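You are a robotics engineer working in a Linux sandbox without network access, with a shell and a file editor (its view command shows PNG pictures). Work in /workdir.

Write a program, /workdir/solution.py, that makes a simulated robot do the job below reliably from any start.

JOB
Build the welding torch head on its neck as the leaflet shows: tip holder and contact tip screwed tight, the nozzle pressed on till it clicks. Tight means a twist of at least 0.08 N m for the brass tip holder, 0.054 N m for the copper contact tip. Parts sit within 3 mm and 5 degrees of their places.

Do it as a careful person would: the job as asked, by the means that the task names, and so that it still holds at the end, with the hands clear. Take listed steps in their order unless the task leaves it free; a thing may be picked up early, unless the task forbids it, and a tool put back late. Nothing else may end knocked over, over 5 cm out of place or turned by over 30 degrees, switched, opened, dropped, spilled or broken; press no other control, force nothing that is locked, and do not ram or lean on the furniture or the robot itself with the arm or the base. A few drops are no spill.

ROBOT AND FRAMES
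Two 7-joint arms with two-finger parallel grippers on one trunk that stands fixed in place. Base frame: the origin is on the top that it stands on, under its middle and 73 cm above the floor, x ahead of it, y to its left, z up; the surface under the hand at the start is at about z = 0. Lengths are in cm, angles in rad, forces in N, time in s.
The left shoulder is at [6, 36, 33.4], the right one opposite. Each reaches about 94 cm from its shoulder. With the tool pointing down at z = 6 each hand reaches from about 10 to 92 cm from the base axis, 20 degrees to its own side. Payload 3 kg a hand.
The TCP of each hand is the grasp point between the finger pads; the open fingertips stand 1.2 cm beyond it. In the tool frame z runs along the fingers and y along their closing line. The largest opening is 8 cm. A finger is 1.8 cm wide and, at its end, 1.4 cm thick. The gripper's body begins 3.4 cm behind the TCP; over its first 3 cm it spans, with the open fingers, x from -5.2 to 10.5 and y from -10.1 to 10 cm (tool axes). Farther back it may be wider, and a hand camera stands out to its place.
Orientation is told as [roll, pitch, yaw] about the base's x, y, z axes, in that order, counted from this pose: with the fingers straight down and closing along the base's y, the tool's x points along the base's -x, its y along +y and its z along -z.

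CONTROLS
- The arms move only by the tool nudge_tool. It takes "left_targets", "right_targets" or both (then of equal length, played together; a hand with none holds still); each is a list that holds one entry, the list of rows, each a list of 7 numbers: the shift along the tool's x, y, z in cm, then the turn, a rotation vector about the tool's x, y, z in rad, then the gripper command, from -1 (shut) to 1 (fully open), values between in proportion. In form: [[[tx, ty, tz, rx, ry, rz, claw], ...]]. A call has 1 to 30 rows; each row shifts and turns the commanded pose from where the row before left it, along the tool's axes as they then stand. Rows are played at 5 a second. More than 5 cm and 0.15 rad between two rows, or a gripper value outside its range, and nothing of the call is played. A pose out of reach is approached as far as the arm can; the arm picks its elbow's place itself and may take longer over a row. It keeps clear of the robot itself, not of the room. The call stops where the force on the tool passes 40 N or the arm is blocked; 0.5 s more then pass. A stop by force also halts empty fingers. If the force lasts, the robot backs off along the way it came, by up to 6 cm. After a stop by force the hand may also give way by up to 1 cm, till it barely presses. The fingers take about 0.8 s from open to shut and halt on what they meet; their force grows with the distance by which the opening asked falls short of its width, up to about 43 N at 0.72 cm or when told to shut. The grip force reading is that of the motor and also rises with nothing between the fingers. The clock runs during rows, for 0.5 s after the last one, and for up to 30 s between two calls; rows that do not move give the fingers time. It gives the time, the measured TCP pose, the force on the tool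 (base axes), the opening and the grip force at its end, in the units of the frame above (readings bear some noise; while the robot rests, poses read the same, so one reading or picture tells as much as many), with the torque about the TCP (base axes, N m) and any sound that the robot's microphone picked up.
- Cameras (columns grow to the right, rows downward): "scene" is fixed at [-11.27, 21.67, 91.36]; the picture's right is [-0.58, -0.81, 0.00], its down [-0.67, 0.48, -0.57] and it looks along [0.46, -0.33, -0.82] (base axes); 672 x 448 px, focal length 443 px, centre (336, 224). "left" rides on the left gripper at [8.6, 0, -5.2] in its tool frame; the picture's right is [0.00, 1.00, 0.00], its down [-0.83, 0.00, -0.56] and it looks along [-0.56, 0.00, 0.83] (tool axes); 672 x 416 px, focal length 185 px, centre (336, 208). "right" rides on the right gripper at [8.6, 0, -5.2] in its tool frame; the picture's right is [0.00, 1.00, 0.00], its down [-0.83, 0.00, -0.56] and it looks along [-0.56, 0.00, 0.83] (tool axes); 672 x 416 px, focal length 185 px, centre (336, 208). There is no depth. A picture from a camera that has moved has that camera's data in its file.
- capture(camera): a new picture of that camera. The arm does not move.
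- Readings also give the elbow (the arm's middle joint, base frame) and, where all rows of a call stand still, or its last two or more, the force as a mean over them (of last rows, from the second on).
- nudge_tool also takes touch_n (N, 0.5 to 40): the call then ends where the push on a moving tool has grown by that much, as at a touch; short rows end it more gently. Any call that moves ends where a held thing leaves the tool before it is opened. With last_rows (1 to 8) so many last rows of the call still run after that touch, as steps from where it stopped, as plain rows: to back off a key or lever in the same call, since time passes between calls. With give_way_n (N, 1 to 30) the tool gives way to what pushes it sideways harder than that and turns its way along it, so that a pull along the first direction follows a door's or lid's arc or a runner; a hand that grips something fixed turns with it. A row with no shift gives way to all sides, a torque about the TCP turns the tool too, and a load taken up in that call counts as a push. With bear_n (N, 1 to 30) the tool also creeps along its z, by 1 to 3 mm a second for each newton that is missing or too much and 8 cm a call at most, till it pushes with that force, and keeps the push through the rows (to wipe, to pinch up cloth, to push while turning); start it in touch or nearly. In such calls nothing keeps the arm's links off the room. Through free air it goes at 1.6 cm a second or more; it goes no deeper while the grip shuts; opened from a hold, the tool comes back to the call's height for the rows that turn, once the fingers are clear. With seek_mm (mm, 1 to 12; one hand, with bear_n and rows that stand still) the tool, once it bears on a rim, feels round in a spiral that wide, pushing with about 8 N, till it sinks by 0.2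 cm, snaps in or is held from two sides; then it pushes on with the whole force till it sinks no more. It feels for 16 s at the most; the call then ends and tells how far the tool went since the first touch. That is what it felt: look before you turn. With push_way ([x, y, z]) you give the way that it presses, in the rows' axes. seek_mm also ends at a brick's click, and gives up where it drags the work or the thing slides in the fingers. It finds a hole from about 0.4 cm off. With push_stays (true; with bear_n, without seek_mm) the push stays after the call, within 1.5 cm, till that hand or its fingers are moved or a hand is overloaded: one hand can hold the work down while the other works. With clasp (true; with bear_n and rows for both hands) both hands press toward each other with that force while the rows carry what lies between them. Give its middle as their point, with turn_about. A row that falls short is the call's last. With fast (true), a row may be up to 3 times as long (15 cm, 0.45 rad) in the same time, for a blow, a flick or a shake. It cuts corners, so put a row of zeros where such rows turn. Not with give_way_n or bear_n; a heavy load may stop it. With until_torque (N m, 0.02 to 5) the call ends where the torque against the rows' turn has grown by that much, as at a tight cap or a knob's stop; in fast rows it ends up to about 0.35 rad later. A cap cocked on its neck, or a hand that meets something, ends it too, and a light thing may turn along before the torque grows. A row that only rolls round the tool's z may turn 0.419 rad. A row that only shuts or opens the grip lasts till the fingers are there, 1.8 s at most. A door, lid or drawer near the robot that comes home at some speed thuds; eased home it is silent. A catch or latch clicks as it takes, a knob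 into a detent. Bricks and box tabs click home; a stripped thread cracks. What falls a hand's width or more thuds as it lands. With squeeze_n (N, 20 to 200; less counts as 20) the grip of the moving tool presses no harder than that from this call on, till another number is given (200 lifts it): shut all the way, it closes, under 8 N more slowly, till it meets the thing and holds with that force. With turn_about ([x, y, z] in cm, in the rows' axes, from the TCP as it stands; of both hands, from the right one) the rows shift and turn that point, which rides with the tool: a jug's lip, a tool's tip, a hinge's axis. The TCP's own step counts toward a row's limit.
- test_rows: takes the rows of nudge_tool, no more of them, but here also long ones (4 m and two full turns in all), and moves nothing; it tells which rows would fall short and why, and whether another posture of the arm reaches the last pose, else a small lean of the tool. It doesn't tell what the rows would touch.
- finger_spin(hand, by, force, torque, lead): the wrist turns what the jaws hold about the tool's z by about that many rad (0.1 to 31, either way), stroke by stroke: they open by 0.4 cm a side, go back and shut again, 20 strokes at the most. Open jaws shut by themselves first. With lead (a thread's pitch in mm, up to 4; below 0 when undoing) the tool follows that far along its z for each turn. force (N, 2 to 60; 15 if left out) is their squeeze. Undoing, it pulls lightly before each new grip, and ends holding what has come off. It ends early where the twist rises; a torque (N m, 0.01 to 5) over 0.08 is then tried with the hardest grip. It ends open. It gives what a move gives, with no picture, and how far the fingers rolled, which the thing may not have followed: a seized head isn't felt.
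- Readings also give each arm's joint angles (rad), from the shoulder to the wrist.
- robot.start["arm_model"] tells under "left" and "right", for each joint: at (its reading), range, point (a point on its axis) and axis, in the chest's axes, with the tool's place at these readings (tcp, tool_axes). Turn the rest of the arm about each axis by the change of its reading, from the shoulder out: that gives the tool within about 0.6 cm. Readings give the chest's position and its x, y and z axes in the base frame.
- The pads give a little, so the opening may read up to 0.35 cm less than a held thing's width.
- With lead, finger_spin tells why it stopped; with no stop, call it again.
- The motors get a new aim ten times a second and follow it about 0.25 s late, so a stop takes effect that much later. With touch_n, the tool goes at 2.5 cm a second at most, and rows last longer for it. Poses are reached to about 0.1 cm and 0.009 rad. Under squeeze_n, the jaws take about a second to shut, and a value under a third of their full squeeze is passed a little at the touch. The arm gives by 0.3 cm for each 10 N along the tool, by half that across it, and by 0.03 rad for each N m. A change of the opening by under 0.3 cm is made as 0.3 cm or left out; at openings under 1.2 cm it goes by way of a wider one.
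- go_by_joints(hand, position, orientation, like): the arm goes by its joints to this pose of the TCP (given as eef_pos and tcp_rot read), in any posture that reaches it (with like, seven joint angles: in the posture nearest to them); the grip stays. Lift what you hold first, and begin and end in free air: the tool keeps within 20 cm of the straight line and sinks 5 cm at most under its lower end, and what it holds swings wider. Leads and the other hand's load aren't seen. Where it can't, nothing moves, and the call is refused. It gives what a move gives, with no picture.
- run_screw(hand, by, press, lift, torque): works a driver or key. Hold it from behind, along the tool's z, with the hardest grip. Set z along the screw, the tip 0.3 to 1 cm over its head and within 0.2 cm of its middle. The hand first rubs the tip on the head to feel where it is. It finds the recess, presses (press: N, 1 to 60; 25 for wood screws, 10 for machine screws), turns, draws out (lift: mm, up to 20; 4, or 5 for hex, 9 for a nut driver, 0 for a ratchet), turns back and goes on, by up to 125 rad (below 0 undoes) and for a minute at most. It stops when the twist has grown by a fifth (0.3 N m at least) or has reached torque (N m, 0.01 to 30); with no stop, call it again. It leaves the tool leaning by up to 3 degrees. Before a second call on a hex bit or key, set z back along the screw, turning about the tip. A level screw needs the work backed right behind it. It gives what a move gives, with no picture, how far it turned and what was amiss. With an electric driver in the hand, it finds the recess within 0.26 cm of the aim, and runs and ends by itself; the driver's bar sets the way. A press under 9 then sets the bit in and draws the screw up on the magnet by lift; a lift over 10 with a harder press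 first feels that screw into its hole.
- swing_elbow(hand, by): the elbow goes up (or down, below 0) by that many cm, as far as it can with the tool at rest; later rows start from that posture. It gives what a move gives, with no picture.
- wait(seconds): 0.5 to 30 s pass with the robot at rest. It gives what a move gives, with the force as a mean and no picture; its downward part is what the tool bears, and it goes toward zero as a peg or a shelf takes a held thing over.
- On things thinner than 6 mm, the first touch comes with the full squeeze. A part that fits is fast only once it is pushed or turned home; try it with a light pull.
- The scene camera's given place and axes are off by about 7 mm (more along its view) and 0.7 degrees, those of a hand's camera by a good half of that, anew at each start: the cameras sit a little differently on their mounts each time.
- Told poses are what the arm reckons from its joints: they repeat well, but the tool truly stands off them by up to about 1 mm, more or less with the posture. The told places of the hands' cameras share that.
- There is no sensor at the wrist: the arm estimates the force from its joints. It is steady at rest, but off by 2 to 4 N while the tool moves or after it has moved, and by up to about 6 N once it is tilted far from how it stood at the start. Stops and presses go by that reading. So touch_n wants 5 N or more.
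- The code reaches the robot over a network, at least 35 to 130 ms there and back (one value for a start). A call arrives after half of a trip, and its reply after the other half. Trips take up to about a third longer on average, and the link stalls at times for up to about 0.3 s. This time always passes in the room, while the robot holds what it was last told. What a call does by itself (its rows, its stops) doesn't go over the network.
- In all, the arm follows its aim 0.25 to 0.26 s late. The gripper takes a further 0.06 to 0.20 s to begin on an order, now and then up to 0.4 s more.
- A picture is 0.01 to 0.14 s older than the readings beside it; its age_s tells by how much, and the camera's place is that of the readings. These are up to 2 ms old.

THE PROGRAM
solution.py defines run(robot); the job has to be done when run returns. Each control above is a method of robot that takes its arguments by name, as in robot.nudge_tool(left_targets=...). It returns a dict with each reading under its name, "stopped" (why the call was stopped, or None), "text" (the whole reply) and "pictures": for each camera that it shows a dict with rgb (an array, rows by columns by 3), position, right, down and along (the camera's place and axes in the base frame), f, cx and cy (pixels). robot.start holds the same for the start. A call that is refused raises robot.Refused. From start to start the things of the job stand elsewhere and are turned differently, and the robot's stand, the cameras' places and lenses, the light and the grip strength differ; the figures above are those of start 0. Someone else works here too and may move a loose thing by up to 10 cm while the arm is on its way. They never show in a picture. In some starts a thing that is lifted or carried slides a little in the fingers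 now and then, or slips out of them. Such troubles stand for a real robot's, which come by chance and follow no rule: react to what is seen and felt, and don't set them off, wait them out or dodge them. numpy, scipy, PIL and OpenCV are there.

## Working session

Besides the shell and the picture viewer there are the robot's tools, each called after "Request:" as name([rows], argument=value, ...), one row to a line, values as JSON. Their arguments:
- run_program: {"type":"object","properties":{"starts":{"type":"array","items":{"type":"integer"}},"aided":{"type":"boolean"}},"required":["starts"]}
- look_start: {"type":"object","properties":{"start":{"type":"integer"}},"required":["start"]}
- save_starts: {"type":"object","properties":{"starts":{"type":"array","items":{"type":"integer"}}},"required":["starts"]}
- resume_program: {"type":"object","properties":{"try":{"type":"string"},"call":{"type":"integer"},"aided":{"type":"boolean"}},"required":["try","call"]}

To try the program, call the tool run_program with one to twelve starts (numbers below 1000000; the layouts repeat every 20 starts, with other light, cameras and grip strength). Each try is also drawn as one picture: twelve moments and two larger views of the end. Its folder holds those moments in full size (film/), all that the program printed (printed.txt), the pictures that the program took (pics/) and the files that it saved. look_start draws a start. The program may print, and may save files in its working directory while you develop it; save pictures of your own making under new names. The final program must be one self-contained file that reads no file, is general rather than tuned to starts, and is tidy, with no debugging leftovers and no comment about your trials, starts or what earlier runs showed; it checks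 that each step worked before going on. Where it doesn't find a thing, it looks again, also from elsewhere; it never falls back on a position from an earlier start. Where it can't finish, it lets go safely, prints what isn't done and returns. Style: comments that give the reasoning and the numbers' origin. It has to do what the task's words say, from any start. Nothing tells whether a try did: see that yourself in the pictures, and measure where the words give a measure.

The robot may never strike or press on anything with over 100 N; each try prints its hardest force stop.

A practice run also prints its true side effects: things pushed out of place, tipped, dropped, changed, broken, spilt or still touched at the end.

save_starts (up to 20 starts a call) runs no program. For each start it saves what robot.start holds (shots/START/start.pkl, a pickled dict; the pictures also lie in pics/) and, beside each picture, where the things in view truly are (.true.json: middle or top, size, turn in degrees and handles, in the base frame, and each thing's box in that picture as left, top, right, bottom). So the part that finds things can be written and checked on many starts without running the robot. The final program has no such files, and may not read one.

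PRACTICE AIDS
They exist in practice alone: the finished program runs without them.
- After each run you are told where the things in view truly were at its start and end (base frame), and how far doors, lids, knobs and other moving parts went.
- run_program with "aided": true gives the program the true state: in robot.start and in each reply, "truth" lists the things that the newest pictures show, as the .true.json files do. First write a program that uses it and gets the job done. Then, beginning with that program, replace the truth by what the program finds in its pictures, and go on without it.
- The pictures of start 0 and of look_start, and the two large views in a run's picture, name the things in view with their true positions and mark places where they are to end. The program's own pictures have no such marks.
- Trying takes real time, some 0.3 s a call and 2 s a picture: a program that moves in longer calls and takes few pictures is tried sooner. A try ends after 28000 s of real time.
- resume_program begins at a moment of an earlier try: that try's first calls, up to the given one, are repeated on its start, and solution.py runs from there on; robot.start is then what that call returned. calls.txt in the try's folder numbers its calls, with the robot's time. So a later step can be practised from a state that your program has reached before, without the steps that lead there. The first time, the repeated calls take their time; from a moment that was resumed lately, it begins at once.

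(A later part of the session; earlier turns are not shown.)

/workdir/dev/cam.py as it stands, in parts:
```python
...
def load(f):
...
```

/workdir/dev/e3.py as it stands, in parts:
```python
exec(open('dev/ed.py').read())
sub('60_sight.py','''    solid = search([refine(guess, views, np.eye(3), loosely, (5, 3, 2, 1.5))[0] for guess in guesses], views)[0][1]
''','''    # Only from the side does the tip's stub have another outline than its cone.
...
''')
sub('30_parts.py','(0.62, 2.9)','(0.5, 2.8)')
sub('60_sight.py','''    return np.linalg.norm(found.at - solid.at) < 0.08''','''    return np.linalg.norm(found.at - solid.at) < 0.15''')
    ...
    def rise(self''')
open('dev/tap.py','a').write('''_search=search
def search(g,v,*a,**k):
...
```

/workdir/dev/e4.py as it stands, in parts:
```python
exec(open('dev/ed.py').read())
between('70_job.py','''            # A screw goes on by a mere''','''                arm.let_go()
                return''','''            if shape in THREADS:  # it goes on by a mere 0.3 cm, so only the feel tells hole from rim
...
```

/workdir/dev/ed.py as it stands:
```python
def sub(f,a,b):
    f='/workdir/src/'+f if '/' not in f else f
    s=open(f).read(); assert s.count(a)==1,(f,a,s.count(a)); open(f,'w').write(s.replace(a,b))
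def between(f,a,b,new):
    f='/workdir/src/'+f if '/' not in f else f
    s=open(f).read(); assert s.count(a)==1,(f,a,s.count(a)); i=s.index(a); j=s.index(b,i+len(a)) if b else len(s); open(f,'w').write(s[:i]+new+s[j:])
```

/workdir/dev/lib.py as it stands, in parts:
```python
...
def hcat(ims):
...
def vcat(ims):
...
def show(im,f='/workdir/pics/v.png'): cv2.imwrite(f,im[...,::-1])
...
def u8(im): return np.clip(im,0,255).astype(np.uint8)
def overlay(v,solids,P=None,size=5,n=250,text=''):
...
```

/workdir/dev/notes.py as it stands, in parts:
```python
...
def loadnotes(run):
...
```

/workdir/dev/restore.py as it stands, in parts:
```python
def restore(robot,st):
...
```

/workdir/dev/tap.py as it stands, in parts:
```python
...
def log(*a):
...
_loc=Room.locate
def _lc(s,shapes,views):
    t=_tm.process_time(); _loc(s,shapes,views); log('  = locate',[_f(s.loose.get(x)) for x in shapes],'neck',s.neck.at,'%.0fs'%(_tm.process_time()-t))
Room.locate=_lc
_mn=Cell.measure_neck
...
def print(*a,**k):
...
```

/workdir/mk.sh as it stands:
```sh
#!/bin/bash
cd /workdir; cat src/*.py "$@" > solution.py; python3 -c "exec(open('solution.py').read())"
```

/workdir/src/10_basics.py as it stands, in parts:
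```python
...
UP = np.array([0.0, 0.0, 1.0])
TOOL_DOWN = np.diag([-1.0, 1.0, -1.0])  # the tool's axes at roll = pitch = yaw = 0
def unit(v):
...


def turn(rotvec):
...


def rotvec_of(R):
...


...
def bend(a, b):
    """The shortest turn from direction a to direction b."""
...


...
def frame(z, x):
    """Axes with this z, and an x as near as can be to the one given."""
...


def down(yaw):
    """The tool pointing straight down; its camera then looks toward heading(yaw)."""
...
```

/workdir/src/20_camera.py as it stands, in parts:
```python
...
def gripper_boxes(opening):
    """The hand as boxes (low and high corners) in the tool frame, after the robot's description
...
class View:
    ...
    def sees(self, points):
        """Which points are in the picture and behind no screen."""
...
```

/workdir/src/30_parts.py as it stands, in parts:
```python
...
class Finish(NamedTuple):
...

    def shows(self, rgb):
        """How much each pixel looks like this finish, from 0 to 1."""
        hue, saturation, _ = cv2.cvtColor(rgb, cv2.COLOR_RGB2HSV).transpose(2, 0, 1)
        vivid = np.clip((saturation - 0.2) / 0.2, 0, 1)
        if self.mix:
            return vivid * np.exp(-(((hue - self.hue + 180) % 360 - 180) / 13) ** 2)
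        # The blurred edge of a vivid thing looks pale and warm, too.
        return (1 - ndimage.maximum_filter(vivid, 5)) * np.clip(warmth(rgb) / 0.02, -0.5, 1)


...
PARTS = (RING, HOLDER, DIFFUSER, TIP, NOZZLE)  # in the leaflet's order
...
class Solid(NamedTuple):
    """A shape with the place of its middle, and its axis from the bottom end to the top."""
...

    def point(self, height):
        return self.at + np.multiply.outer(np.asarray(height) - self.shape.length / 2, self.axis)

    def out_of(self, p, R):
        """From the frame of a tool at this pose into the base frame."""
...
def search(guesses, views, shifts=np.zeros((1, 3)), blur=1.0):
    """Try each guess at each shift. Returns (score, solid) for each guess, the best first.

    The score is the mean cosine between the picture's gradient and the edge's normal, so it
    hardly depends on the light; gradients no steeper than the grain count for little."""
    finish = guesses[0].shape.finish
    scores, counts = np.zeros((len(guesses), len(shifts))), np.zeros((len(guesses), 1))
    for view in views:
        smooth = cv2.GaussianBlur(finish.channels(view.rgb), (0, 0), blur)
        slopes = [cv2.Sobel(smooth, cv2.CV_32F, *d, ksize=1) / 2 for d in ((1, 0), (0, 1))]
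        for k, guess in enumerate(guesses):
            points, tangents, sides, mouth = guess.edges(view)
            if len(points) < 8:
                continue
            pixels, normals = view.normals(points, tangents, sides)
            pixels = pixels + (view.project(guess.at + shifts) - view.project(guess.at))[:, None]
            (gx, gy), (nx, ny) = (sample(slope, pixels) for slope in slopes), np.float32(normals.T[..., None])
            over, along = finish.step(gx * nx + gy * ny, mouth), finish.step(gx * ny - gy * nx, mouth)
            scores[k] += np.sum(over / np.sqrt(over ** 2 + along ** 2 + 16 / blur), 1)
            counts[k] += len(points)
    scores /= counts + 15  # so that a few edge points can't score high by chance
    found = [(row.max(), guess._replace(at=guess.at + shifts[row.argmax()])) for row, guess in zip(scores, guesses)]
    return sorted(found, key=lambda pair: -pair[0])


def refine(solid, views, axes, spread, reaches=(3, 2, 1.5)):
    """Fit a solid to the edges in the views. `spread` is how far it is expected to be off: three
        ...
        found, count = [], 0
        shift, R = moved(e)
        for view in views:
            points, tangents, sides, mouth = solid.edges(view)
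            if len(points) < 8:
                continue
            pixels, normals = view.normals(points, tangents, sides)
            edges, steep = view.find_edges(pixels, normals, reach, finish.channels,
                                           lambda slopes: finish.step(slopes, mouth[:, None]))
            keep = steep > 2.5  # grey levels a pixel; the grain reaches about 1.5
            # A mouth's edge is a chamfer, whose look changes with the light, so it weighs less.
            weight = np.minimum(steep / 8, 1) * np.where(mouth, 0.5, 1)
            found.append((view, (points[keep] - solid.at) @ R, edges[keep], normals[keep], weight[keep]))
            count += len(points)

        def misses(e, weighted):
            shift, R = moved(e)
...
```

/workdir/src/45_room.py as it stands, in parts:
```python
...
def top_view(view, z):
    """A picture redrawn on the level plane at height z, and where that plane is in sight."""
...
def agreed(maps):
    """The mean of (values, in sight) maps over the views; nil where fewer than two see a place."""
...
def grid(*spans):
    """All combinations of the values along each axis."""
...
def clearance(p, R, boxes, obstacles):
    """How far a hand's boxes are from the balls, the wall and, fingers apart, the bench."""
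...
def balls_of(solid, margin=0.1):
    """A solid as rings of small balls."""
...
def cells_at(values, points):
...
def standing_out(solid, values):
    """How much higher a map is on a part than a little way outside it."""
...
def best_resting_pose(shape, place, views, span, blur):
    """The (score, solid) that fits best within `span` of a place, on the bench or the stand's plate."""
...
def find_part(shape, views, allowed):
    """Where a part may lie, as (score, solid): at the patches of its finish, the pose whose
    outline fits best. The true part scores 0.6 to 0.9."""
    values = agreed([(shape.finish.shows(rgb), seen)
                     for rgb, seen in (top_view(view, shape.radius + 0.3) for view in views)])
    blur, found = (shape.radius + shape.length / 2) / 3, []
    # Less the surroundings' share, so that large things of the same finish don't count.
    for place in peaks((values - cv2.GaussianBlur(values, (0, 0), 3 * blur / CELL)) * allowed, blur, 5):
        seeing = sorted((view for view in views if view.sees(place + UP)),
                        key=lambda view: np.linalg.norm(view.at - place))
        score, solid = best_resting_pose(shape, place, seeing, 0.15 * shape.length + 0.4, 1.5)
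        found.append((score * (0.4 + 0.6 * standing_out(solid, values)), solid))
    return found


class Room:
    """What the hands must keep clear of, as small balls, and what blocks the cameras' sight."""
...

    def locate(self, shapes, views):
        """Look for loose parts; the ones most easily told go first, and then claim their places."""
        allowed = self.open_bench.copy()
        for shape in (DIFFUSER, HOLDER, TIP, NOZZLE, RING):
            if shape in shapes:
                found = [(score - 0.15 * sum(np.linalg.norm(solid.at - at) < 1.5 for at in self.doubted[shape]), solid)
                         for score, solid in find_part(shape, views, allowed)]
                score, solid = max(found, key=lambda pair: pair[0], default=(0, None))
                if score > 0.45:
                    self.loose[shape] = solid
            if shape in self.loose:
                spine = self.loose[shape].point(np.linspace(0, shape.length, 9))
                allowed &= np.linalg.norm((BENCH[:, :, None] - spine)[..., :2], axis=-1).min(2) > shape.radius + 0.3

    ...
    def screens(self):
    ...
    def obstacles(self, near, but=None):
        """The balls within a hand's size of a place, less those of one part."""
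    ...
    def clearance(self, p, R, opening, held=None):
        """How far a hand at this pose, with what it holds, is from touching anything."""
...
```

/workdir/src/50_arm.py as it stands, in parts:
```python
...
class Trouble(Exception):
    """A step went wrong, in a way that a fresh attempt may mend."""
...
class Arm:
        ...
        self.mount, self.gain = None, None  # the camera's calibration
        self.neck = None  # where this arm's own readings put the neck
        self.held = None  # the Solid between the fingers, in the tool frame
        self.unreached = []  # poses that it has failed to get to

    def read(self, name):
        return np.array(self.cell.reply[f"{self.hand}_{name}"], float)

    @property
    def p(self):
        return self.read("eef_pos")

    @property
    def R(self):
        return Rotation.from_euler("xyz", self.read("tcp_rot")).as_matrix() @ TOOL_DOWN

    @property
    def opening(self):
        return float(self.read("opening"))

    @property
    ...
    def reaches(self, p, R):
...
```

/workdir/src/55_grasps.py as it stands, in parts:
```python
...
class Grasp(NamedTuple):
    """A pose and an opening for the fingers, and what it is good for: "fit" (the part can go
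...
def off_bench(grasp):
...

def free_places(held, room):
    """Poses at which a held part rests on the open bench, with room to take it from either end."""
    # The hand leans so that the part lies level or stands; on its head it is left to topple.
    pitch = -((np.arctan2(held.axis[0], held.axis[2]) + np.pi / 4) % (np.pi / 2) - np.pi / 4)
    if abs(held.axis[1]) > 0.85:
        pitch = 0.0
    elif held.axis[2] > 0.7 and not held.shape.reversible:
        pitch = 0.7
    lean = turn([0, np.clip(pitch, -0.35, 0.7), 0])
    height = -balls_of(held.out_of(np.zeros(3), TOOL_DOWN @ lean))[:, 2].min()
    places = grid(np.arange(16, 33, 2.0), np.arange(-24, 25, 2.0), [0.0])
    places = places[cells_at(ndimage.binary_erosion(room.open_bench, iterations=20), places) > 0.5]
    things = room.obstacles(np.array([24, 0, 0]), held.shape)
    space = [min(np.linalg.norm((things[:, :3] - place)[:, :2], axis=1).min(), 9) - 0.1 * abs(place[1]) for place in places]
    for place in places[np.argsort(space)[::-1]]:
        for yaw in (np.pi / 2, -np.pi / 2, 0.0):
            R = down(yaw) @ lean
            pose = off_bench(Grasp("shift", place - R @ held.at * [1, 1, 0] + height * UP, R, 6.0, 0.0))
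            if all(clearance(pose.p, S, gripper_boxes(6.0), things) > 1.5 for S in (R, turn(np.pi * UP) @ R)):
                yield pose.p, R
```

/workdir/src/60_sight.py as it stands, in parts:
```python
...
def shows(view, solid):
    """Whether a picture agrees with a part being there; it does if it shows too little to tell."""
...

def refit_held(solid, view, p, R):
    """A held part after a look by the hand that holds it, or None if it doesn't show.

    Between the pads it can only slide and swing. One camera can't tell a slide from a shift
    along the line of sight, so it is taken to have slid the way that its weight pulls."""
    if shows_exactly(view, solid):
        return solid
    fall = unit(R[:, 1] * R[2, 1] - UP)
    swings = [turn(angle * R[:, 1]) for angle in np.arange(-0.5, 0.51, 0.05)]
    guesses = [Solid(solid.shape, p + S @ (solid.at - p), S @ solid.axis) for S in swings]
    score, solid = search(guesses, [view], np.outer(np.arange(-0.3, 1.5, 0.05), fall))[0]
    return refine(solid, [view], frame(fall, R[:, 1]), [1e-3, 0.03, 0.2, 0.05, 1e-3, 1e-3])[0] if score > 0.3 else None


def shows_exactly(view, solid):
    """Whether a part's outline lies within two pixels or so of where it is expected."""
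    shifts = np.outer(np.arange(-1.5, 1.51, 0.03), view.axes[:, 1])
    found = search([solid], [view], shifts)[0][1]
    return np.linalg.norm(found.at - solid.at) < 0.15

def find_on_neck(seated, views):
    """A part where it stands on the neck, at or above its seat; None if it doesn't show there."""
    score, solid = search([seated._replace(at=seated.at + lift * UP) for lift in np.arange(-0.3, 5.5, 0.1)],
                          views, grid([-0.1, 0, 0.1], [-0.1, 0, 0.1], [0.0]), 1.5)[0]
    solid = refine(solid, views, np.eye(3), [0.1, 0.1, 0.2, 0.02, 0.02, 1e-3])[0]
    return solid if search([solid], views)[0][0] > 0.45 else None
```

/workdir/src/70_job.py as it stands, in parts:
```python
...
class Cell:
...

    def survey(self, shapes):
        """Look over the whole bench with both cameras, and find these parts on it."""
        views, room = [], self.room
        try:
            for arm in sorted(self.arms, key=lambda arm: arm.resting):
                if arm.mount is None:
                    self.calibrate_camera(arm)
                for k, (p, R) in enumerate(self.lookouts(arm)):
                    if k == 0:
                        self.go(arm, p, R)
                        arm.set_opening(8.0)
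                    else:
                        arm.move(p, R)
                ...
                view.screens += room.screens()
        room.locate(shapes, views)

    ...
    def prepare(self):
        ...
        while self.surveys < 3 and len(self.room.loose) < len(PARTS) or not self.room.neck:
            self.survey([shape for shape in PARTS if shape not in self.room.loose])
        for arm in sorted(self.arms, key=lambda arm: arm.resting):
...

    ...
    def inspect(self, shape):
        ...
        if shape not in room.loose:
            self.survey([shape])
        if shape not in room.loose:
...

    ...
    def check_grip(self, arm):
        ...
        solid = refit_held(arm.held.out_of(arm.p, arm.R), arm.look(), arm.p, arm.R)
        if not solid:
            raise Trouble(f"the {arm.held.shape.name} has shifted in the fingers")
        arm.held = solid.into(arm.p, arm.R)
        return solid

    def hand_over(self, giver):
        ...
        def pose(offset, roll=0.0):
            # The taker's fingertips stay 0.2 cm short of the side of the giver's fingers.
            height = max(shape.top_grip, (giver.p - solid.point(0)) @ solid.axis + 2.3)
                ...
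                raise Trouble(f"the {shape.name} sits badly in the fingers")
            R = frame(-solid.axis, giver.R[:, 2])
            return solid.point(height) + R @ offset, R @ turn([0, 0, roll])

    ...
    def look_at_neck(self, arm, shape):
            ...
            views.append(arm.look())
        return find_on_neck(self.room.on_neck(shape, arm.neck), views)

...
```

View /workdir/pics/v.png

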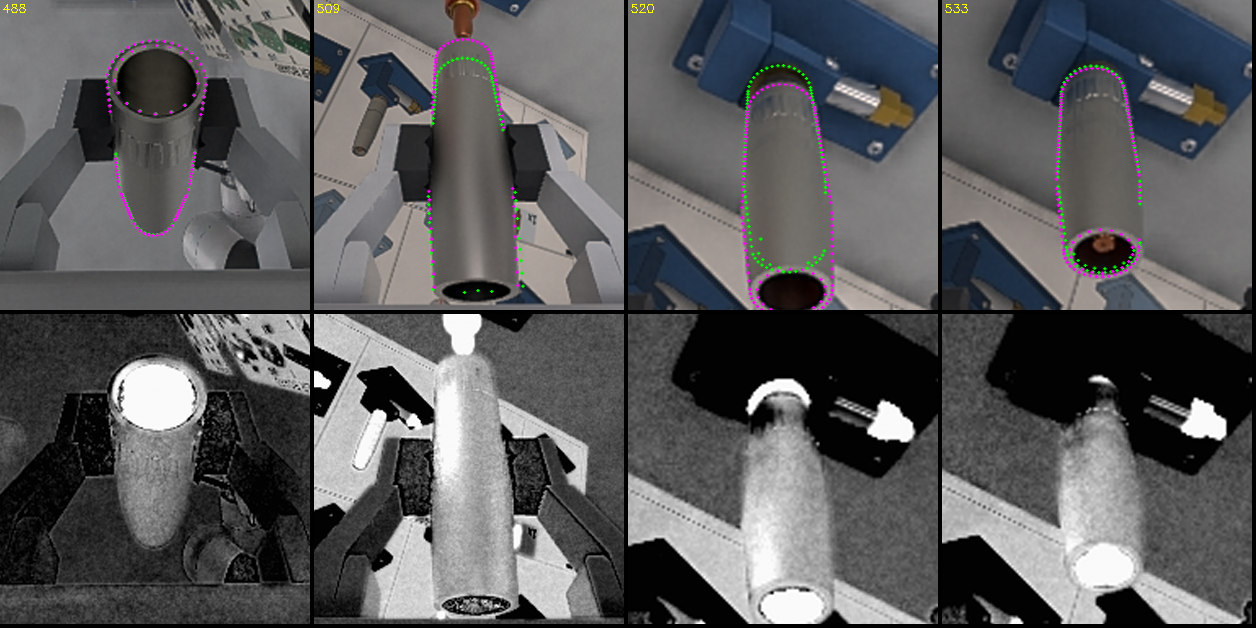

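```bash
cd /workdir && cat > dev/t15.py <<'EOF'
exec(open('/workdir/dev/notes.py').read())
import copy,itertools
class Any(Finish):
    def step(self,slopes,mouth): return np.where(mouth,-slopes[...,1],np.hypot(slopes[...,0]*0.5,slopes[...,1]))
cases=[]
for run in ('028_start10','028_start3','031_start3','031_start12'):
    N,V,rec=loadnotes(run)
    for n,a,r in N:
        if n=='refit_held': cases.append((run,a))
pickle.dump([(run,a[0].shape.name,a[0].at,a[0].axis,vars(a[1]),a[2],a[3]) for run,a in cases],open('/tmp/held.pkl','wb'))
def best(solid,view,p,R):
    fall=unit(R[:,1]*R[2,1]-UP)
    g=[Solid(solid.shape,p+S@(solid.at-p),S@solid.axis) for S in [turn(a*R[:,1]) for a in np.arange(-0.5,0.51,0.05)]]
    s,b=search(g,[view],np.outer(np.arange(-0.3,1.5,0.05),fall))[0]
    st=np.linspace(-.12,.12,7)
    s0,b0=search([solid],[view],grid(st,st/2,[0.0])@np.array([view.axes[:,1],view.axes[:,0],UP]))[0]
    return '%.2f %.2f d%s sw%.2f'%(s0,s,((b.at-solid.at)@R)[[0,2]].round(2),rotvec_of(bend(solid.axis,b.axis))@R[:,1])
for run,(solid,view,p,R) in cases:
    sh=copy.copy(solid.shape); sh.finish=Any(*sh.finish)
    t=[t for t in view.truth if t['name'].endswith(sh.name.split()[-1])][0]
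    print(run[4:],view.n,sh.name[-6:],'true d',((np.array(t['centre'])-solid.at)@R)[[0,2]].round(2),t['tilt'],'|',best(solid,view,p,R),'|',best(solid._replace(shape=sh),view,p,R))
EOF
python3 dev/t15.py
```

```text
start10 90 r ring true d [-0.11 -0.05] 0 | 0.58 0.58 d[-0.   0.1] sw0.00 | 0.61 0.61 d[-0.   0.1] sw0.00
start10 125 holder true d [ 0.04 -0.06] 45 | 0.69 0.69 d[-0.04 -0.04] sw-0.00 | 0.67 0.67 d[-0.04 -0.04] sw-0.00
start10 144 holder true d [ 0.17 -0.2 ] 1 | 0.75 0.75 d[-0.    0.05] sw0.00 | 0.74 0.74 d[-0.    0.05] sw0.00
start10 195 ffuser true d [0.02 0.01] 0 | 0.62 0.61 d[-0.    0.05] sw0.00 | 0.63 0.62 d[ 0.05 -0.  ] sw0.05
start10 322 ct tip true d [ 0.19 -0.19] 45 | 0.62 0.62 d[-0.04 -0.04] sw-0.00 | 0.62 0.62 d[-0.04 -0.04] sw-0.00
start10 341 ct tip true d [ 0.16 -0.15] 0 | 0.70 0.70 d[-0.07  0.2 ] sw-0.05 | 0.70 0.70 d[0.07 0.05] sw0.05
start3 114 r ring true d [ 0.02 -0.05] 0 | 0.61 0.61 d[ 0.04 -0.  ] sw0.05 | 0.63 0.63 d[ 0.04 -0.  ] sw0.05
start3 199 holder true d [ 0.05 -0.06] 45 | 0.66 0.65 d[-0.03 -0.03] sw0.05 | 0.65 0.65 d[-0.04 -0.04] sw-0.00
start3 218 holder true d [ 0.14 -0.08] 0 | 0.74 0.74 d[0.   0.05] sw0.00 | 0.74 0.74 d[ 0.06 -0.  ] sw0.05
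start3 268 ffuser true d [ 0.04 -0.03] 0 | 0.65 0.64 d[0.05 0.05] sw0.05 | 0.60 0.60 d[0.   0.05] sw0.00
start3 302 ct tip true d [ 0.09 -0.09] 45 | 0.53 0.52 d[0. 0.] sw0.00 | 0.65 0.65 d[0. 0.] sw0.00
start3 321 ct tip true d [0.21 0.14] 1 | 0.53 0.64 d[-0.07  0.4 ] sw-0.05 | 0.53 0.65 d[0.  0.3] sw0.00
start3 168 r ring true d [ 0.05 -0.  ] 0 | 0.61 0.61 d[ 0.08 -0.  ] sw0.10 | 0.65 0.64 d[ 0.04 -0.  ] sw0.05
start3 220 holder true d [-0.01 -0.04] 45 | 0.61 0.61 d[-0.07 -0.06] sw0.05 | 0.61 0.61 d[-0.07 -0.07] sw-0.00
start3 241 holder true d [ 0.02 -0.04] 1 | 0.75 0.75 d[ 0.07 -0.05] sw0.05 | 0.75 0.75 d[0. 0.] sw0.00
start3 292 ffuser true d [ 0.05 -0.06] 0 | 0.65 0.65 d[0.05 0.05] sw0.05 | 0.61 0.61 d[0.   0.05] sw0.00
start3 335 ct tip true d [-0.    0.27] 61 | 0.20 0.50 d[0.14 0.08] sw0.35 | 0.31 0.56 d[0.15 0.11] sw0.30
start12 127 r ring true d [ 0.01 -0.06] 0 | 0.59 0.59 d[ 0.09 -0.01] sw0.10 | 0.64 0.64 d[ 0.04 -0.  ] sw0.05
start12 264 holder true d [-0.03 -0.09] 45 | 0.66 0.64 d[-0.03 -0.03] sw0.05 | 0.66 0.64 d[-0.03 -0.03] sw0.05
start12 285 holder true d [ 0.03 -0.04] 1 | 0.73 0.73 d[ 0.07 -0.05] sw0.05 | 0.74 0.74 d[ 0.   -0.05] sw0.00
start12 369 ffuser true d [-0.02 -0.04] 0 | 0.66 0.64 d[-0.    0.05] sw0.00 | 0.63 0.61 d[ 0.24 -0.29] sw0.25
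start12 411 ct tip true d [ 0.02 -0.08] 45 | 0.53 0.50 d[0. 0.] sw-0.00 | 0.59 0.61 d[-0.08 -0.08] sw0.10
start12 432 ct tip true d [ 0.13 -0.13] 1 | 0.69 0.69 d[ 0.07 -0.1 ] sw0.05 | 0.70 0.72 d[ 0.14 -0.15] sw0.10
start12 488 nozzle true d [ 0.04 -0.04] 45 | 0.70 0.70 d[-0.07 -0.07] sw0.00 | 0.71 0.71 d[-0.04 -0.04] sw0.00
start12 509 nozzle true d [0.04 0.09] 1 | 0.31 0.32 d[-0.14 -0.31] sw-0.15 | 0.69 0.68 d[0.  0.1] sw0.00
```

```bash
cd /workdir && cat > dev/e5.py <<'EOF'
exec(open('dev/ed.py').read())
between('30_parts.py','    def step(self','    def shows','''    def step(self, slopes, mouth, aloft):
        """The step sought across an edge, from the channels' slopes away from the surface: the
        finish fades at the outline, and a bore's mouth is dark. Aloft, a pale part may show
        against the leaflet's paper, which is as warm; there any step will do."""
        tint, grey = slopes[..., 0], slopes[..., 1]
        return np.where(mouth, -grey, np.hypot(tint / 2, grey) if aloft and not self.mix else self.trust * np.abs(grey) - tint)

''')
sub('30_parts.py','''            over, along = finish.step(gx * nx + gy * ny, mouth), finish.step(gx * ny - gy * nx, mouth)
''','''            over, along = (finish.step(slope, mouth, guess.aloft) for slope in (gx * nx + gy * ny, gx * ny - gy * nx))
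''')
sub('30_parts.py','finish.step(slopes, mouth[:, None]))','finish.step(slopes, mouth[:, None], guess.aloft))')
sub('30_parts.py','''    def point(self, height):''','''    @property
    def aloft(self):
        return self.at[2] > 8.5

    def point(self, height):''')
between('60_sight.py','def refit_held','def find_on_neck','''def refit_held(solid, view, p, R):
    """A held part after a look by the hand that holds it.

    Between the pads it can only slide and swing. One camera can't tell a slide from a shift
    along the line of sight, so it is taken to have slid the way that its weight pulls, and only
    if that fits clearly better than any place within 0.12 cm of where it was."""
    steps = np.linspace(-0.12, 0.12, 7)
    stayed = search([solid], [view], grid(steps / 2, steps, [0.0]) @ view.axes.T)[0][0]
    fall = unit(R[:, 1] * R[2, 1] - UP)
    swings = [turn(angle * R[:, 1]) for angle in np.arange(-0.7, 0.71, 0.05)]
    guesses = [Solid(solid.shape, p + S @ (solid.at - p), S @ solid.axis) for S in swings]
    score, moved = search(guesses, [view], np.outer(np.arange(-0.3, 1.5, 0.05), fall))[0]
    if score < max(stayed + 0.08, 0.4):
        return solid
    return refine(moved, [view], frame(fall, R[:, 1]), [1e-3, 0.03, 0.2, 0.05, 1e-3, 1e-3])[0]


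''')
sub('70_job.py','''        if not solid:
            raise Trouble(f"the {arm.held.shape.name} has shifted in the fingers")
''','')
EOF
python3 dev/e5.py; cat > dev/t16.py <<'EOF'
exec(open('/workdir/dev/notes.py').read())
for run in sys.argv[1:]:
    N,V,rec=loadnotes(run)
    for n,a,r in N:
        if n=='find_on_neck':
            seated,views=a; t=[t for t in views[-1].truth if t['name'].endswith(seated.shape.name.split()[-1])]
            out=[]
            for sh in PARTS[PARTS.index(seated.shape):][:2]:
                s0=Solid(sh,np.r_[seated.at[:2],sh.seat+sh.length/2],UP)
                sc,so=search([s0._replace(at=s0.at+l*UP) for l in np.arange(-0.3,5.5,0.1)],views,grid([-.1,0,.1],[-.1,0,.1],[0.0]),1.5)[0]
                so=refine(so,views,np.eye(3),[0.1,0.1,0.2,0.02,0.02,1e-3])[0]
                out.append('%s %.2f z%.2f'%(sh.name[-6:],search([so],views)[0][0],so.at[2]))
            print(run[4:],t and t[0]['centre'][2],*out,sep=' | ')
EOF
python3 dev/t16.py 028_start10 031_start12
```

```text
start10 | 7.6 | r ring 0.70 z7.56 | holder 0.22 z9.40
start10 | 10.0 | holder 0.78 z9.91 | ffuser 0.38 z9.96
start10 | 9.5 | holder 0.86 z9.39 | ffuser 0.35 z9.29
start10 | 9.3 | ffuser 0.80 z9.39 | ct tip 0.12 z16.15
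start10 | 0.5 | ct tip 0.10 z11.35 | nozzle 0.47 z9.24
start12 | 7.6 | r ring 0.73 z7.58 | holder 0.22 z9.31
start12 | 10.0 | holder 0.80 z9.93 | ffuser 0.36 z10.00
start12 | 9.5 | holder 0.85 z9.42 | ffuser 0.33 z9.34
start12 | 9.3 | ffuser 0.73 z9.38 | ct tip 0.17 z11.30
start12 | 12.1 | ct tip 0.78 z12.00 | nozzle 0.46 z9.17
start12 | 11.7 | ct tip 0.80 z11.58 | nozzle 0.45 z9.21
start12 | 10.6 | nozzle 0.80 z10.61
start12 | 9.5 | nozzle 0.77 z9.34
```

```bash
cd /workdir && sed -i 's/return solid if search(\[solid\], views)\[0\]\[0\] > 0.45 else None/return solid if search([solid], views)[0][0] > 0.56 else None  # 0.7 or more if it is there, else under 0.5/' src/60_sight.py && cat > dev/t17.py <<'EOF'
exec(open('/workdir/dev/notes.py').read())
N,V,rec=loadnotes(sys.argv[1])
views=[V[n] for n in sorted(V)[:6]]
for v in views: v.screens=v.screens[:2]
room=Room(); room.survey(views)
for v in views: v.screens+=room.screens()
sh=[s for s in PARTS if s.name.endswith(sys.argv[2])][0]
t=[t for v in views for t in v.truth if t['name']==sh.name or t['name'].endswith(sys.argv[2])][0]; P=np.array(t['centre']); print(P,cells_at(room.open_bench,P))
for s,so in find_part(sh,views,room.open_bench): print('%.2f'%s,so.at,so.axis)
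values=agreed([(sh.finish.shows(rgb),seen) for rgb,seen in (top_view(view,sh.radius+0.3) for view in views)])
sc,so=best_resting_pose(sh,P*[1,1,0],views,0.6,1.5); print(sc,so.at,standing_out(so,values))
top=np.repeat(u8(values*200+50)[...,None],3,2); top[...,2]=np.where(room.open_bench,top[...,2],120)
show(vcat([hcat([overlay(v,[so],size=8,n=200,text=str(v.sees(P))) for v in views]),cv2.resize(top[::-1,::-1],None,fx=1.6,fy=1.6)]))
EOF
python3 dev/t17.py 031_start3 ring
```

```text
[35.2 -5.9  0.6] [1.]
0.64 [18.775 -8.573  1.131] [-0.769  0.638  0.03 ]
0.57 [20.033 -2.228  1.232] [ 0.282  0.959 -0.011]
0.26 [ 52.823 -45.449   1.713] [0.929 0.363 0.071]
0.25 [ 53.157 -46.244   1.068] [0.968 0.252 0.012]
0.26 [ 52.622 -50.579   1.711] [0.975 0.022 0.223]
0.8609586401358663 [35.033 -5.78   0.713] 0.69692993
```

View /workdir/pics/v.png

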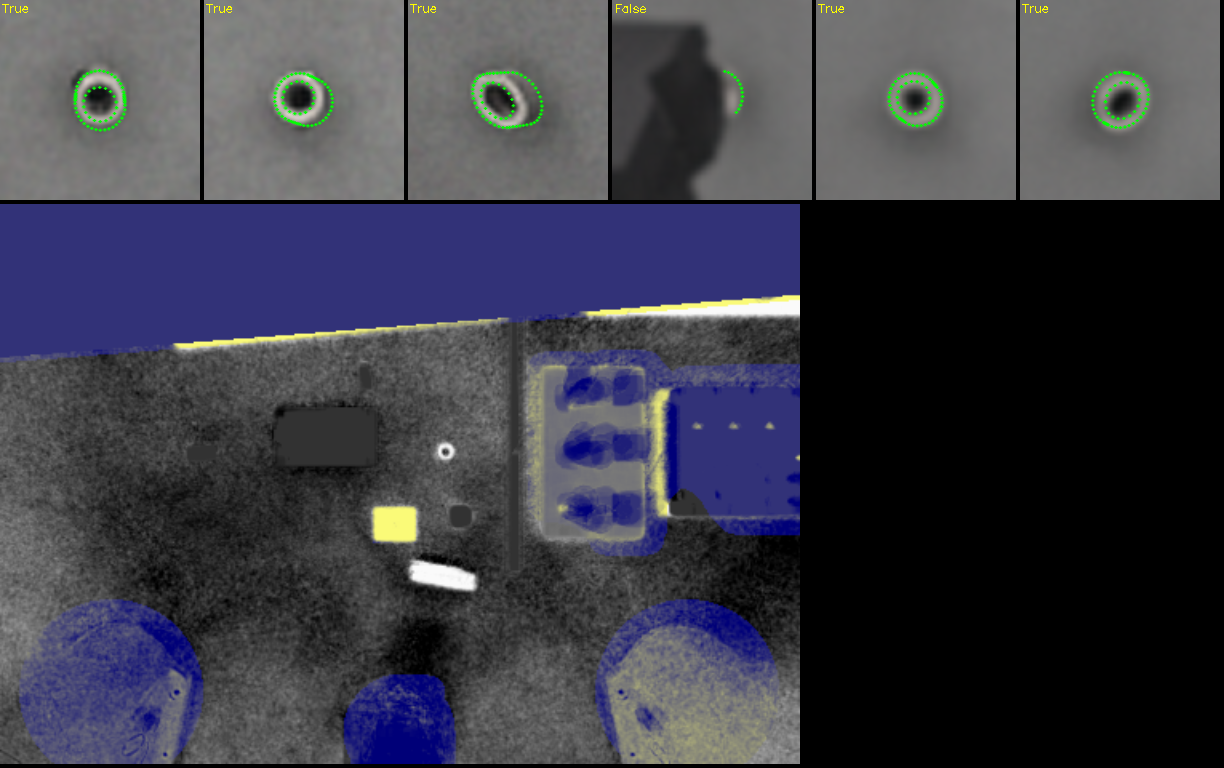

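```bash
cd /workdir && cat > dev/e6.py <<'EOF'
exec(open('dev/ed.py').read())
sub('45_room.py','* allowed, blur, 5):','* allowed, blur, 9):')
sub('45_room.py','''    blur, found = (shape.radius''','''    values = ndimage.grey_closing(values, 5)  # over a bore's dark mouth
    blur, found = (shape.radius''')
between('55_grasps.py','def free_places',None,'''def free_places(held, room):
    """Poses at which a held part rests on the open bench, with room to take it from either end."""
    # The hand leans, as far as the bench lets it, so that the part lies level or stands. One
    # that would stand on its head is left to topple.
    pitch = -((np.arctan2(held.axis[0], held.axis[2]) + np.pi / 4) % (np.pi / 2) - np.pi / 4)
    if abs(held.axis[1]) > 0.85:
        pitch = 0.0
    elif held.axis[2] > 0.7 and not held.shape.reversible:
        pitch = 0.6
    lean = turn([0, np.clip(pitch, -0.3, 0.6), 0])
    height = -balls_of(held.out_of(np.zeros(3), TOOL_DOWN @ lean))[:, 2].min()
    # Nearer the robot than this, the arms get in each other's way.
    places = grid(np.arange(20, 39, 2.0), np.arange(-24, 25, 2.0), [0.0])
    places = places[(cells_at(ndimage.binary_erosion(room.open_bench, iterations=15), places) > 0.5)
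                    & (np.hypot(places[:, 0] - 6, np.abs(places[:, 1]) - 36) > 26)]
    things = room.obstacles(np.array([28, 0, 0]), held.shape)

    def merit(place):
        gaps = np.linalg.norm((things[:, :3] - place)[:, :2], axis=1) - things[:, 3]
        return min(np.min(gaps - np.minimum(things[:, 2], 5)), 6) - 0.1 * np.linalg.norm(place - [28, 0, 0])

    for least in (1.5, 0.3):
        for place in sorted(places, key=merit, reverse=True):
            for yaw in (np.pi / 2, -np.pi / 2, 0.0, np.pi):
                R = down(yaw) @ lean
                p = off_bench(Grasp("shift", place - R @ held.at * [1, 1, 0] + height * UP, R, 6.0, 0.0)).p
                later = [clearance(place + 1.4 * UP, down(yaw + flip), gripper_boxes(6.0), things) for flip in (0, np.pi)]
                if clearance(p, R, gripper_boxes(6.0), things) > 0.3 and min(later) > least:
                    yield p, R
''')
between('70_job.py','''            # The taker's fingertips stay''','''            R = frame(-solid.axis, giver.R[:, 2])''','''            # The taker's fingertips, 1.2 cm beyond its TCP, stay 0.2 cm short of the giver's fingers.
            corners = giver.p + np.array([(-0.9, 0, 1.2), (-0.9, 0, -0.2)]) @ giver.R.T
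            height = max(shape.top_grip, np.max((corners - solid.point(0)) @ solid.axis) + 1.4)
            # A part that has swung toward the giver's palm would bring the two hands together.
            if not -0.2 < solid.axis @ giver.R[:, 2] < 0.6 or height > shape.length + 0.7:
                raise Trouble(f"the {shape.name} sits badly in the fingers")
''')
EOF
python3 dev/e6.py; python3 dev/t17.py 031_start3 ring | head -8; python3 dev/replay.py 031_start3 334 336 & python3 dev/replay.py 031_start12 164; wait
cat > /tmp/t.py <<'EOF'
exec(open('/workdir/dev/lib.py').read()); exec(open('/workdir/dev/restore.py').read())
import time
class Rb: start=None
for f in ('031_start3/state336','031_start12/state164'):
    c=restore(Rb(),pickle.load(open(f'/workdir/runs/{f}.pkl','rb')))
    arm=[a for a in c.arms if a.held][0]; print(arm.held.at,arm.held.axis)
    t=time.time()
    for i,(p,R) in zip(range(4),free_places(arm.held,c.room)): print(p,R[:,2],R[:,0],arm.reaches(p,R),arm.held.out_of(p,R)[1:],'%.1f'%(time.time()-t))
EOF
python3 /tmp/t.py
```

```text
[35.2 -5.9  0.6] [1.]
0.61 [18.775 -8.573  1.131] [-0.769  0.638  0.03 ]
0.56 [20.033 -2.228  1.232] [ 0.282  0.959 -0.011]
0.69 [35.033 -5.774  0.704] [-0.103 -0.111  0.988]
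0.26 [ 52.794 -45.345   1.72 ] [0.933 0.348 0.095]
0.24 [ 53.157 -46.244   1.068] [0.968 0.252 0.012]
0.22 [ 52.914 -42.548   1.643] [ 0.884  0.465 -0.045]
0.18 [ 52.635 -50.869   1.742] [0.98  0.016 0.201]
saved 164 call no. 164
saved 334 call no. 334
saved 336 call no. 336
[-0.864 -0.     0.914] [-0.934 -0.     0.357]
[22.905 12.     1.542] [ 0.296  0.    -0.955] [-0.955  0.    -0.296] True (array([24.   , 12.   ,  0.925]), array([ 0.998, -0.   , -0.065])) 0.1
[20.     8.905  1.542] [ 0.     0.296 -0.955] [-0.    -0.955 -0.296] True (array([20.   , 10.   ,  0.925]), array([ 0.   ,  0.998, -0.065])) 0.1
[20.    11.095  1.542] [ 0.    -0.296 -0.955] [-0.     0.955 -0.296] True (array([20.   , 10.   ,  0.925]), array([-0.   , -0.998, -0.065])) 0.2
[18.905 10.     1.542] [ 0.296  0.    -0.955] [-0.955  0.    -0.296] False (array([20.   , 10.   ,  0.925]), array([ 0.998, -0.   , -0.065])) 0.2
[0.017 0.    0.751] [0. 1. 0.]
[20.    10.017  1.451] [ 0.  0. -1.] [-0. -1.  0.] False (array([20. , 10. ,  0.7]), array([-1.,  0.,  0.])) 0.1
[20.     9.983  1.451] [ 0.  0. -1.] [-0.  1.  0.] False (array([20. , 10. ,  0.7]), array([1., 0., 0.])) 0.1
[20.017 10.     1.451] [ 0.  0. -1.] [-1.  0.  0.] False (array([20. , 10. ,  0.7]), array([0., 1., 0.])) 0.1
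[19.983 10.     1.451] [ 0.  0. -1.] [ 1. -0.  0.] False (array([20. , 10. ,  0.7]), array([-0., -1.,  0.])) 0.1
```

```bash
cd /workdir && cat > dev/e7.py <<'EOF'
exec(open('dev/ed.py').read())
sub('70_job.py','''    def survey(self, shapes):
        """Look over the whole bench with both cameras, and find these parts on it."""''','''    def survey(self):
        """Look over the whole bench with both cameras, and find the parts on it."""''')
sub('70_job.py','room.locate(shapes, views)','room.locate(views)')
sub('70_job.py','self.survey([shape for shape in PARTS if shape not in self.room.loose])','self.survey()')
sub('70_job.py','self.survey([shape])','self.survey()')
sub('45_room.py','def locate(self, shapes, views):','def locate(self, views):')
sub('45_room.py','''            if shape in shapes:
''','''            if shape not in self.built:
''')
between('dev/tap.py','def _lc(s,shapes,views):','Room.locate=_lc','''def _lc(s,views):
    t=_tm.process_time(); _loc(s,views); log('  = locate',*['%s%s'%(x.name.split()[-1],s.loose[x].at.round(1) if x in s.loose else None) for x in PARTS if x not in s.built],'%.0fs'%(_tm.process_time()-t))
''')
EOF
python3 dev/e7.py; ./mk.sh dev/tap.py; cat > dev/brief.sh <<'EOF'
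#!/bin/bash
# brief.sh run : the steps, troubles and stops of a run
grep -nE '^>> (surv|set_down|take_off|hand_over)|^!!|REFUSED|passed its limit|blocked|heard|find_on_neck|= locate|went since|choose_grasp' /workdir/runs/$1*/log.txt | sed -E 's/find_on_neck .* -> /on neck /; s/choose_grasp \(, ([a-z]+)@(\[[^]]*\]).* -> \((.*) p\[.*rpy(.*) op.*/\1 \2 \3 \4/; s/(#[0-9]+) nudge (.) .*(stopped in row . \([a-z]* hand\): (.{12})).*went since the first touch:/\1 \2 seek: \4/; s/(#[0-9]+) nudge (.) t [0-9.]+ (\[[^]]*\]).*(heard.*)/\1 \2 \3 \4/' | cut -c1-${2:-150}
EOF
```

```text
(no output)
```

Request:
run_program(starts=[3,9,0,21], aided=true)

```text
start 3: the program ran to its end; ended at 1018 s after 457 calls; force stops 0; side effects: none; picture: runs/032_start3/film.png
truly, at the start (base frame, cm): insulator ring middle [35.2, -5.9, 0.6], turned 22.0 degrees; gas diffuser middle [27.0, -7.7, 1.1], turned 127.0 degrees; brass tip holder middle [35.0, 24.9, 0.7], turned -82.0 degrees; copper contact tip middle [44.6, 4.2, 0.5], turned 16.0 degrees; gas nozzle middle [19.5, -5.5, 1.2], turned -11.0 degrees; torch head leaflet middle [60.0, 8.1, 13.3], turned -84.0 degrees; striped capacitor middle [42.0, -21.5, 3.5], turned -90.0 degrees; board relay middle [42.5, -27.9, 2.1], turned 0.0 degrees; striped capacitor middle [35.0, -21.5, 3.5], turned 0.0 degrees; board relay middle [35.5, -27.9, 2.1], turned 0.0 degrees; pink parts pad middle [35.0, -24.5, 0.6], turned -90.0 degrees; power board leaflet middle [62.4, -45.0, 13.3], turned -90.0 degrees; striped capacitor middle [28.0, -21.5, 3.5], turned -180.0 degrees; ring choke middle [28.0, -27.9, 2.6], turned 0.0 degrees; contact tip rack middle [26.0, 0.5, 0.6], turned -90.0 degrees
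truly, at the end (base frame, cm): insulator ring middle [37.0, 7.0, 7.6], turned -36.0 degrees; gas diffuser middle [27.0, -7.7, 1.1], turned 127.0 degrees; brass tip holder middle [39.2, 12.5, 1.4], turned -170.0 degrees; copper contact tip middle [44.6, 4.2, 0.5], turned 16.0 degrees; gas nozzle middle [19.5, -5.5, 1.2], turned -11.0 degrees; power board leaflet middle [62.4, -45.0, 13.3], turned -90.0 degrees; grey parts pad middle [35.0, -65.5, 1.1], turned -90.0 degrees
Attempt 1: the tip holder is not where it was seen.
Attempt 2: the tip holder is not where it was seen.
Attempt 3: the tip holder is not where it was seen.
Attempt 4: the tip holder slipped out of the fingers.
Attempt 5: no hand can get at the tip holder.
Attempt 6: no hand can get at the tip holder.
Attempt 7: no hand can get at the tip holder.
Attempt 8: no hand can get at the tip holder.
Attempt 1: the right hand did not get where it was sent.
Not fitted: tip holder, gas diffuser, contact tip, gas nozzle.

start 9: the program ran to its end; ended at 396 s after 198 calls; force stops 0; side effects: none; picture: runs/032_start9/film.png
truly, at the start (base frame, cm): insulator ring middle [37.8, -5.6, 0.6], turned -157.0 degrees; gas diffuser middle [30.3, -15.3, 1.1], turned 36.0 degrees; brass tip holder middle [35.6, -15.8, 0.7], turned 11.0 degrees; copper contact tip middle [27.7, -11.1, 0.9], turned 177.0 degrees; gas nozzle middle [22.6, 0.0, 1.2], turned -77.0 degrees; power board leaflet middle [57.4, -60.0, 13.3], turned -90.0 degrees; board relay middle [37.5, -42.9, 2.1], turned 0.0 degrees; striped capacitor middle [37.0, -36.5, 3.5], turned -90.0 degrees; board relay middle [30.5, -42.9, 2.1], turned 0.0 degrees; torch head leaflet middle [54.3, -5.9, 13.3], turned -93.0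 degrees; striped capacitor middle [30.0, -36.5, 3.5], turned 0.0 degrees; pink parts pad middle [30.0, -39.5, 0.6], turned -90.0 degrees; ring choke middle [23.0, -42.9, 2.6], turned 0.0 degrees; striped capacitor middle [23.0, -36.5, 3.5], turned -180.0 degrees
truly, at the end (base frame, cm): insulator ring middle [32.0, -8.0, 7.6], turned 175.0 degrees; gas diffuser middle [30.3, -15.3, 1.1], turned 36.0 degrees; brass tip holder middle [28.0, 10.0, 0.7], turned -90.0 degrees; copper contact tip middle [27.7, -11.1, 0.9], turned 177.0 degrees; gas nozzle middle [22.6, 0.0, 1.2], turned -77.0 degrees; power board leaflet middle [57.4, -60.0, 13.3], turned -90.0 degrees; board relay middle [37.5, -42.9, 2.1], turned 0.0 degrees
Attempt 1: the tip holder slipped out of the fingers.
Attempt 2: the left hand did not get where it was sent.
Attempt 3: the left hand did not get where it was sent.
Attempt 4: the left hand did not get where it was sent.
Attempt 5: the left hand did not get where it was sent.
Attempt 6: the left hand did not get where it was sent.
Attempt 7: the left hand did not get where it was sent.
Attempt 8: the left hand did not get where it was sent.
Attempt 1: the left hand did not get where it was sent.
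Attempt 2: the left hand did not get where it was sent.
Attempt 3: the left hand did not get where it was sent.
Attempt 4: the left hand did not get where it was sent.
Attempt 5: the left hand did not get where it was sent.
Attempt 6: the left hand did not get where it was sent.
Attempt 7: the left hand did not get where it was sent.
Attempt 8: the left hand did not get where it was sent.
Not fitted: tip holder, gas diffuser, contact tip, gas nozzle.

start 0: the program ran to its end; ended at 559 s after 261 calls; force stops 0; side effects: none; picture: runs/032_start0/film.png
truly, at the start (base frame, cm): insulator ring middle [27.8, 2.9, 0.6], turned -118.0 degrees; gas diffuser middle [12.9, -3.3, 1.1], turned -131.0 degrees; brass tip holder middle [34.9, -13.9, 0.7], turned 74.0 degrees; copper contact tip middle [39.4, -22.5, 0.5], turned 16.0 degrees; gas nozzle middle [28.4, -23.5, 1.2], turned 87.0 degrees; torch head leaflet middle [55.4, -0.9, 13.3], turned -89.0 degrees; power board leaflet middle [62.4, -60.0, 13.3], turned -90.0 degrees; board relay middle [42.5, -42.9, 2.1], turned 0.0 degrees; striped capacitor middle [42.0, -36.5, 3.5], turned -90.0 degrees; board relay middle [35.5, -42.9, 2.1], turned 0.0 degrees; striped capacitor middle [35.0, -36.5, 3.5], turned 0.0 degrees; pink parts pad middle [35.0, -39.5, 0.6], turned -90.0 degrees; ring choke middle [28.0, -42.9, 2.6], turned 0.0 degrees; striped capacitor middle [28.0, -36.5, 3.5], turned 180.0 degrees
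truly, at the end (base frame, cm): insulator ring middle [37.0, -8.0, 7.6], turned -146.0 degrees; gas diffuser middle [12.9, -3.3, 1.1], turned -131.0 degrees; brass tip holder middle [-3.2, 8.9, 0.7], turned 10.0 degrees; copper contact tip middle [39.4, -22.5, 0.5], turned 16.0 degrees; gas nozzle middle [28.4, -23.5, 1.2], turned 87.0 degrees; power board leaflet middle [62.4, -60.0, 13.3], turned -90.0 degrees; board relay middle [42.5, -42.9, 2.1], turned 0.0 degrees; striped capacitor middle [42.0, -36.5, 3.5], turned -90.0 degrees; board relay middle [35.5, -42.9, 2.1], turned 0.0 degrees
Attempt 1: the tip holder slipped out of the fingers.
Attempt 2: the tip holder slipped out of the fingers.
Attempt 3: the right hand did not get where it was sent.
Attempt 4: the right hand did not get where it was sent.
Attempt 5: the right hand did not get where it was sent.
Attempt 6: the right hand did not get where it was sent.
Attempt 7: the tip holder is not where it was seen.
Attempt 8: the tip holder is not where it was seen.
Not fitted: tip holder, gas diffuser, contact tip, gas nozzle.

start 21: the program ran to its end; ended at 1064 s after 449 calls; force stops 0; side effects: none; picture: runs/032_start21/film.png
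truly, at the start (base frame, cm): insulator ring middle [15.1, 6.8, 0.6], turned -6.0 degrees; gas diffuser middle [25.4, 4.5, 1.1], turned -72.0 degrees; brass tip holder middle [37.4, -1.3, 0.7], turned 62.0 degrees; copper contact tip middle [16.5, 19.8, 0.5], turned 110.0 degrees; gas nozzle middle [32.3, -17.7, 1.2], turned -12.0 degrees; torch head leaflet middle [54.0, -2.3, 13.3], turned -90.0 degrees; power board leaflet middle [57.4, -55.0, 13.3], turned -90.0 degrees; striped capacitor middle [37.0, -31.5, 3.5], turned -90.0 degrees; board relay middle [37.5, -37.9, 2.1], turned 0.0 degrees
truly, at the end (base frame, cm): insulator ring middle [32.0, -3.0, 7.6], turned -52.0 degrees; gas diffuser middle [32.0, -3.0, 9.3], turned -43.0 degrees; brass tip holder middle [32.0, -3.0, 9.5], turned 123.0 degrees; copper contact tip middle [32.0, -3.0, 11.7], turned -33.0 degrees; gas nozzle middle [32.0, -3.0, 9.5], turned -60.0 degrees; power board leaflet middle [57.4, -55.0, 13.3], turned -90.0 degrees
The torch head is built.
```

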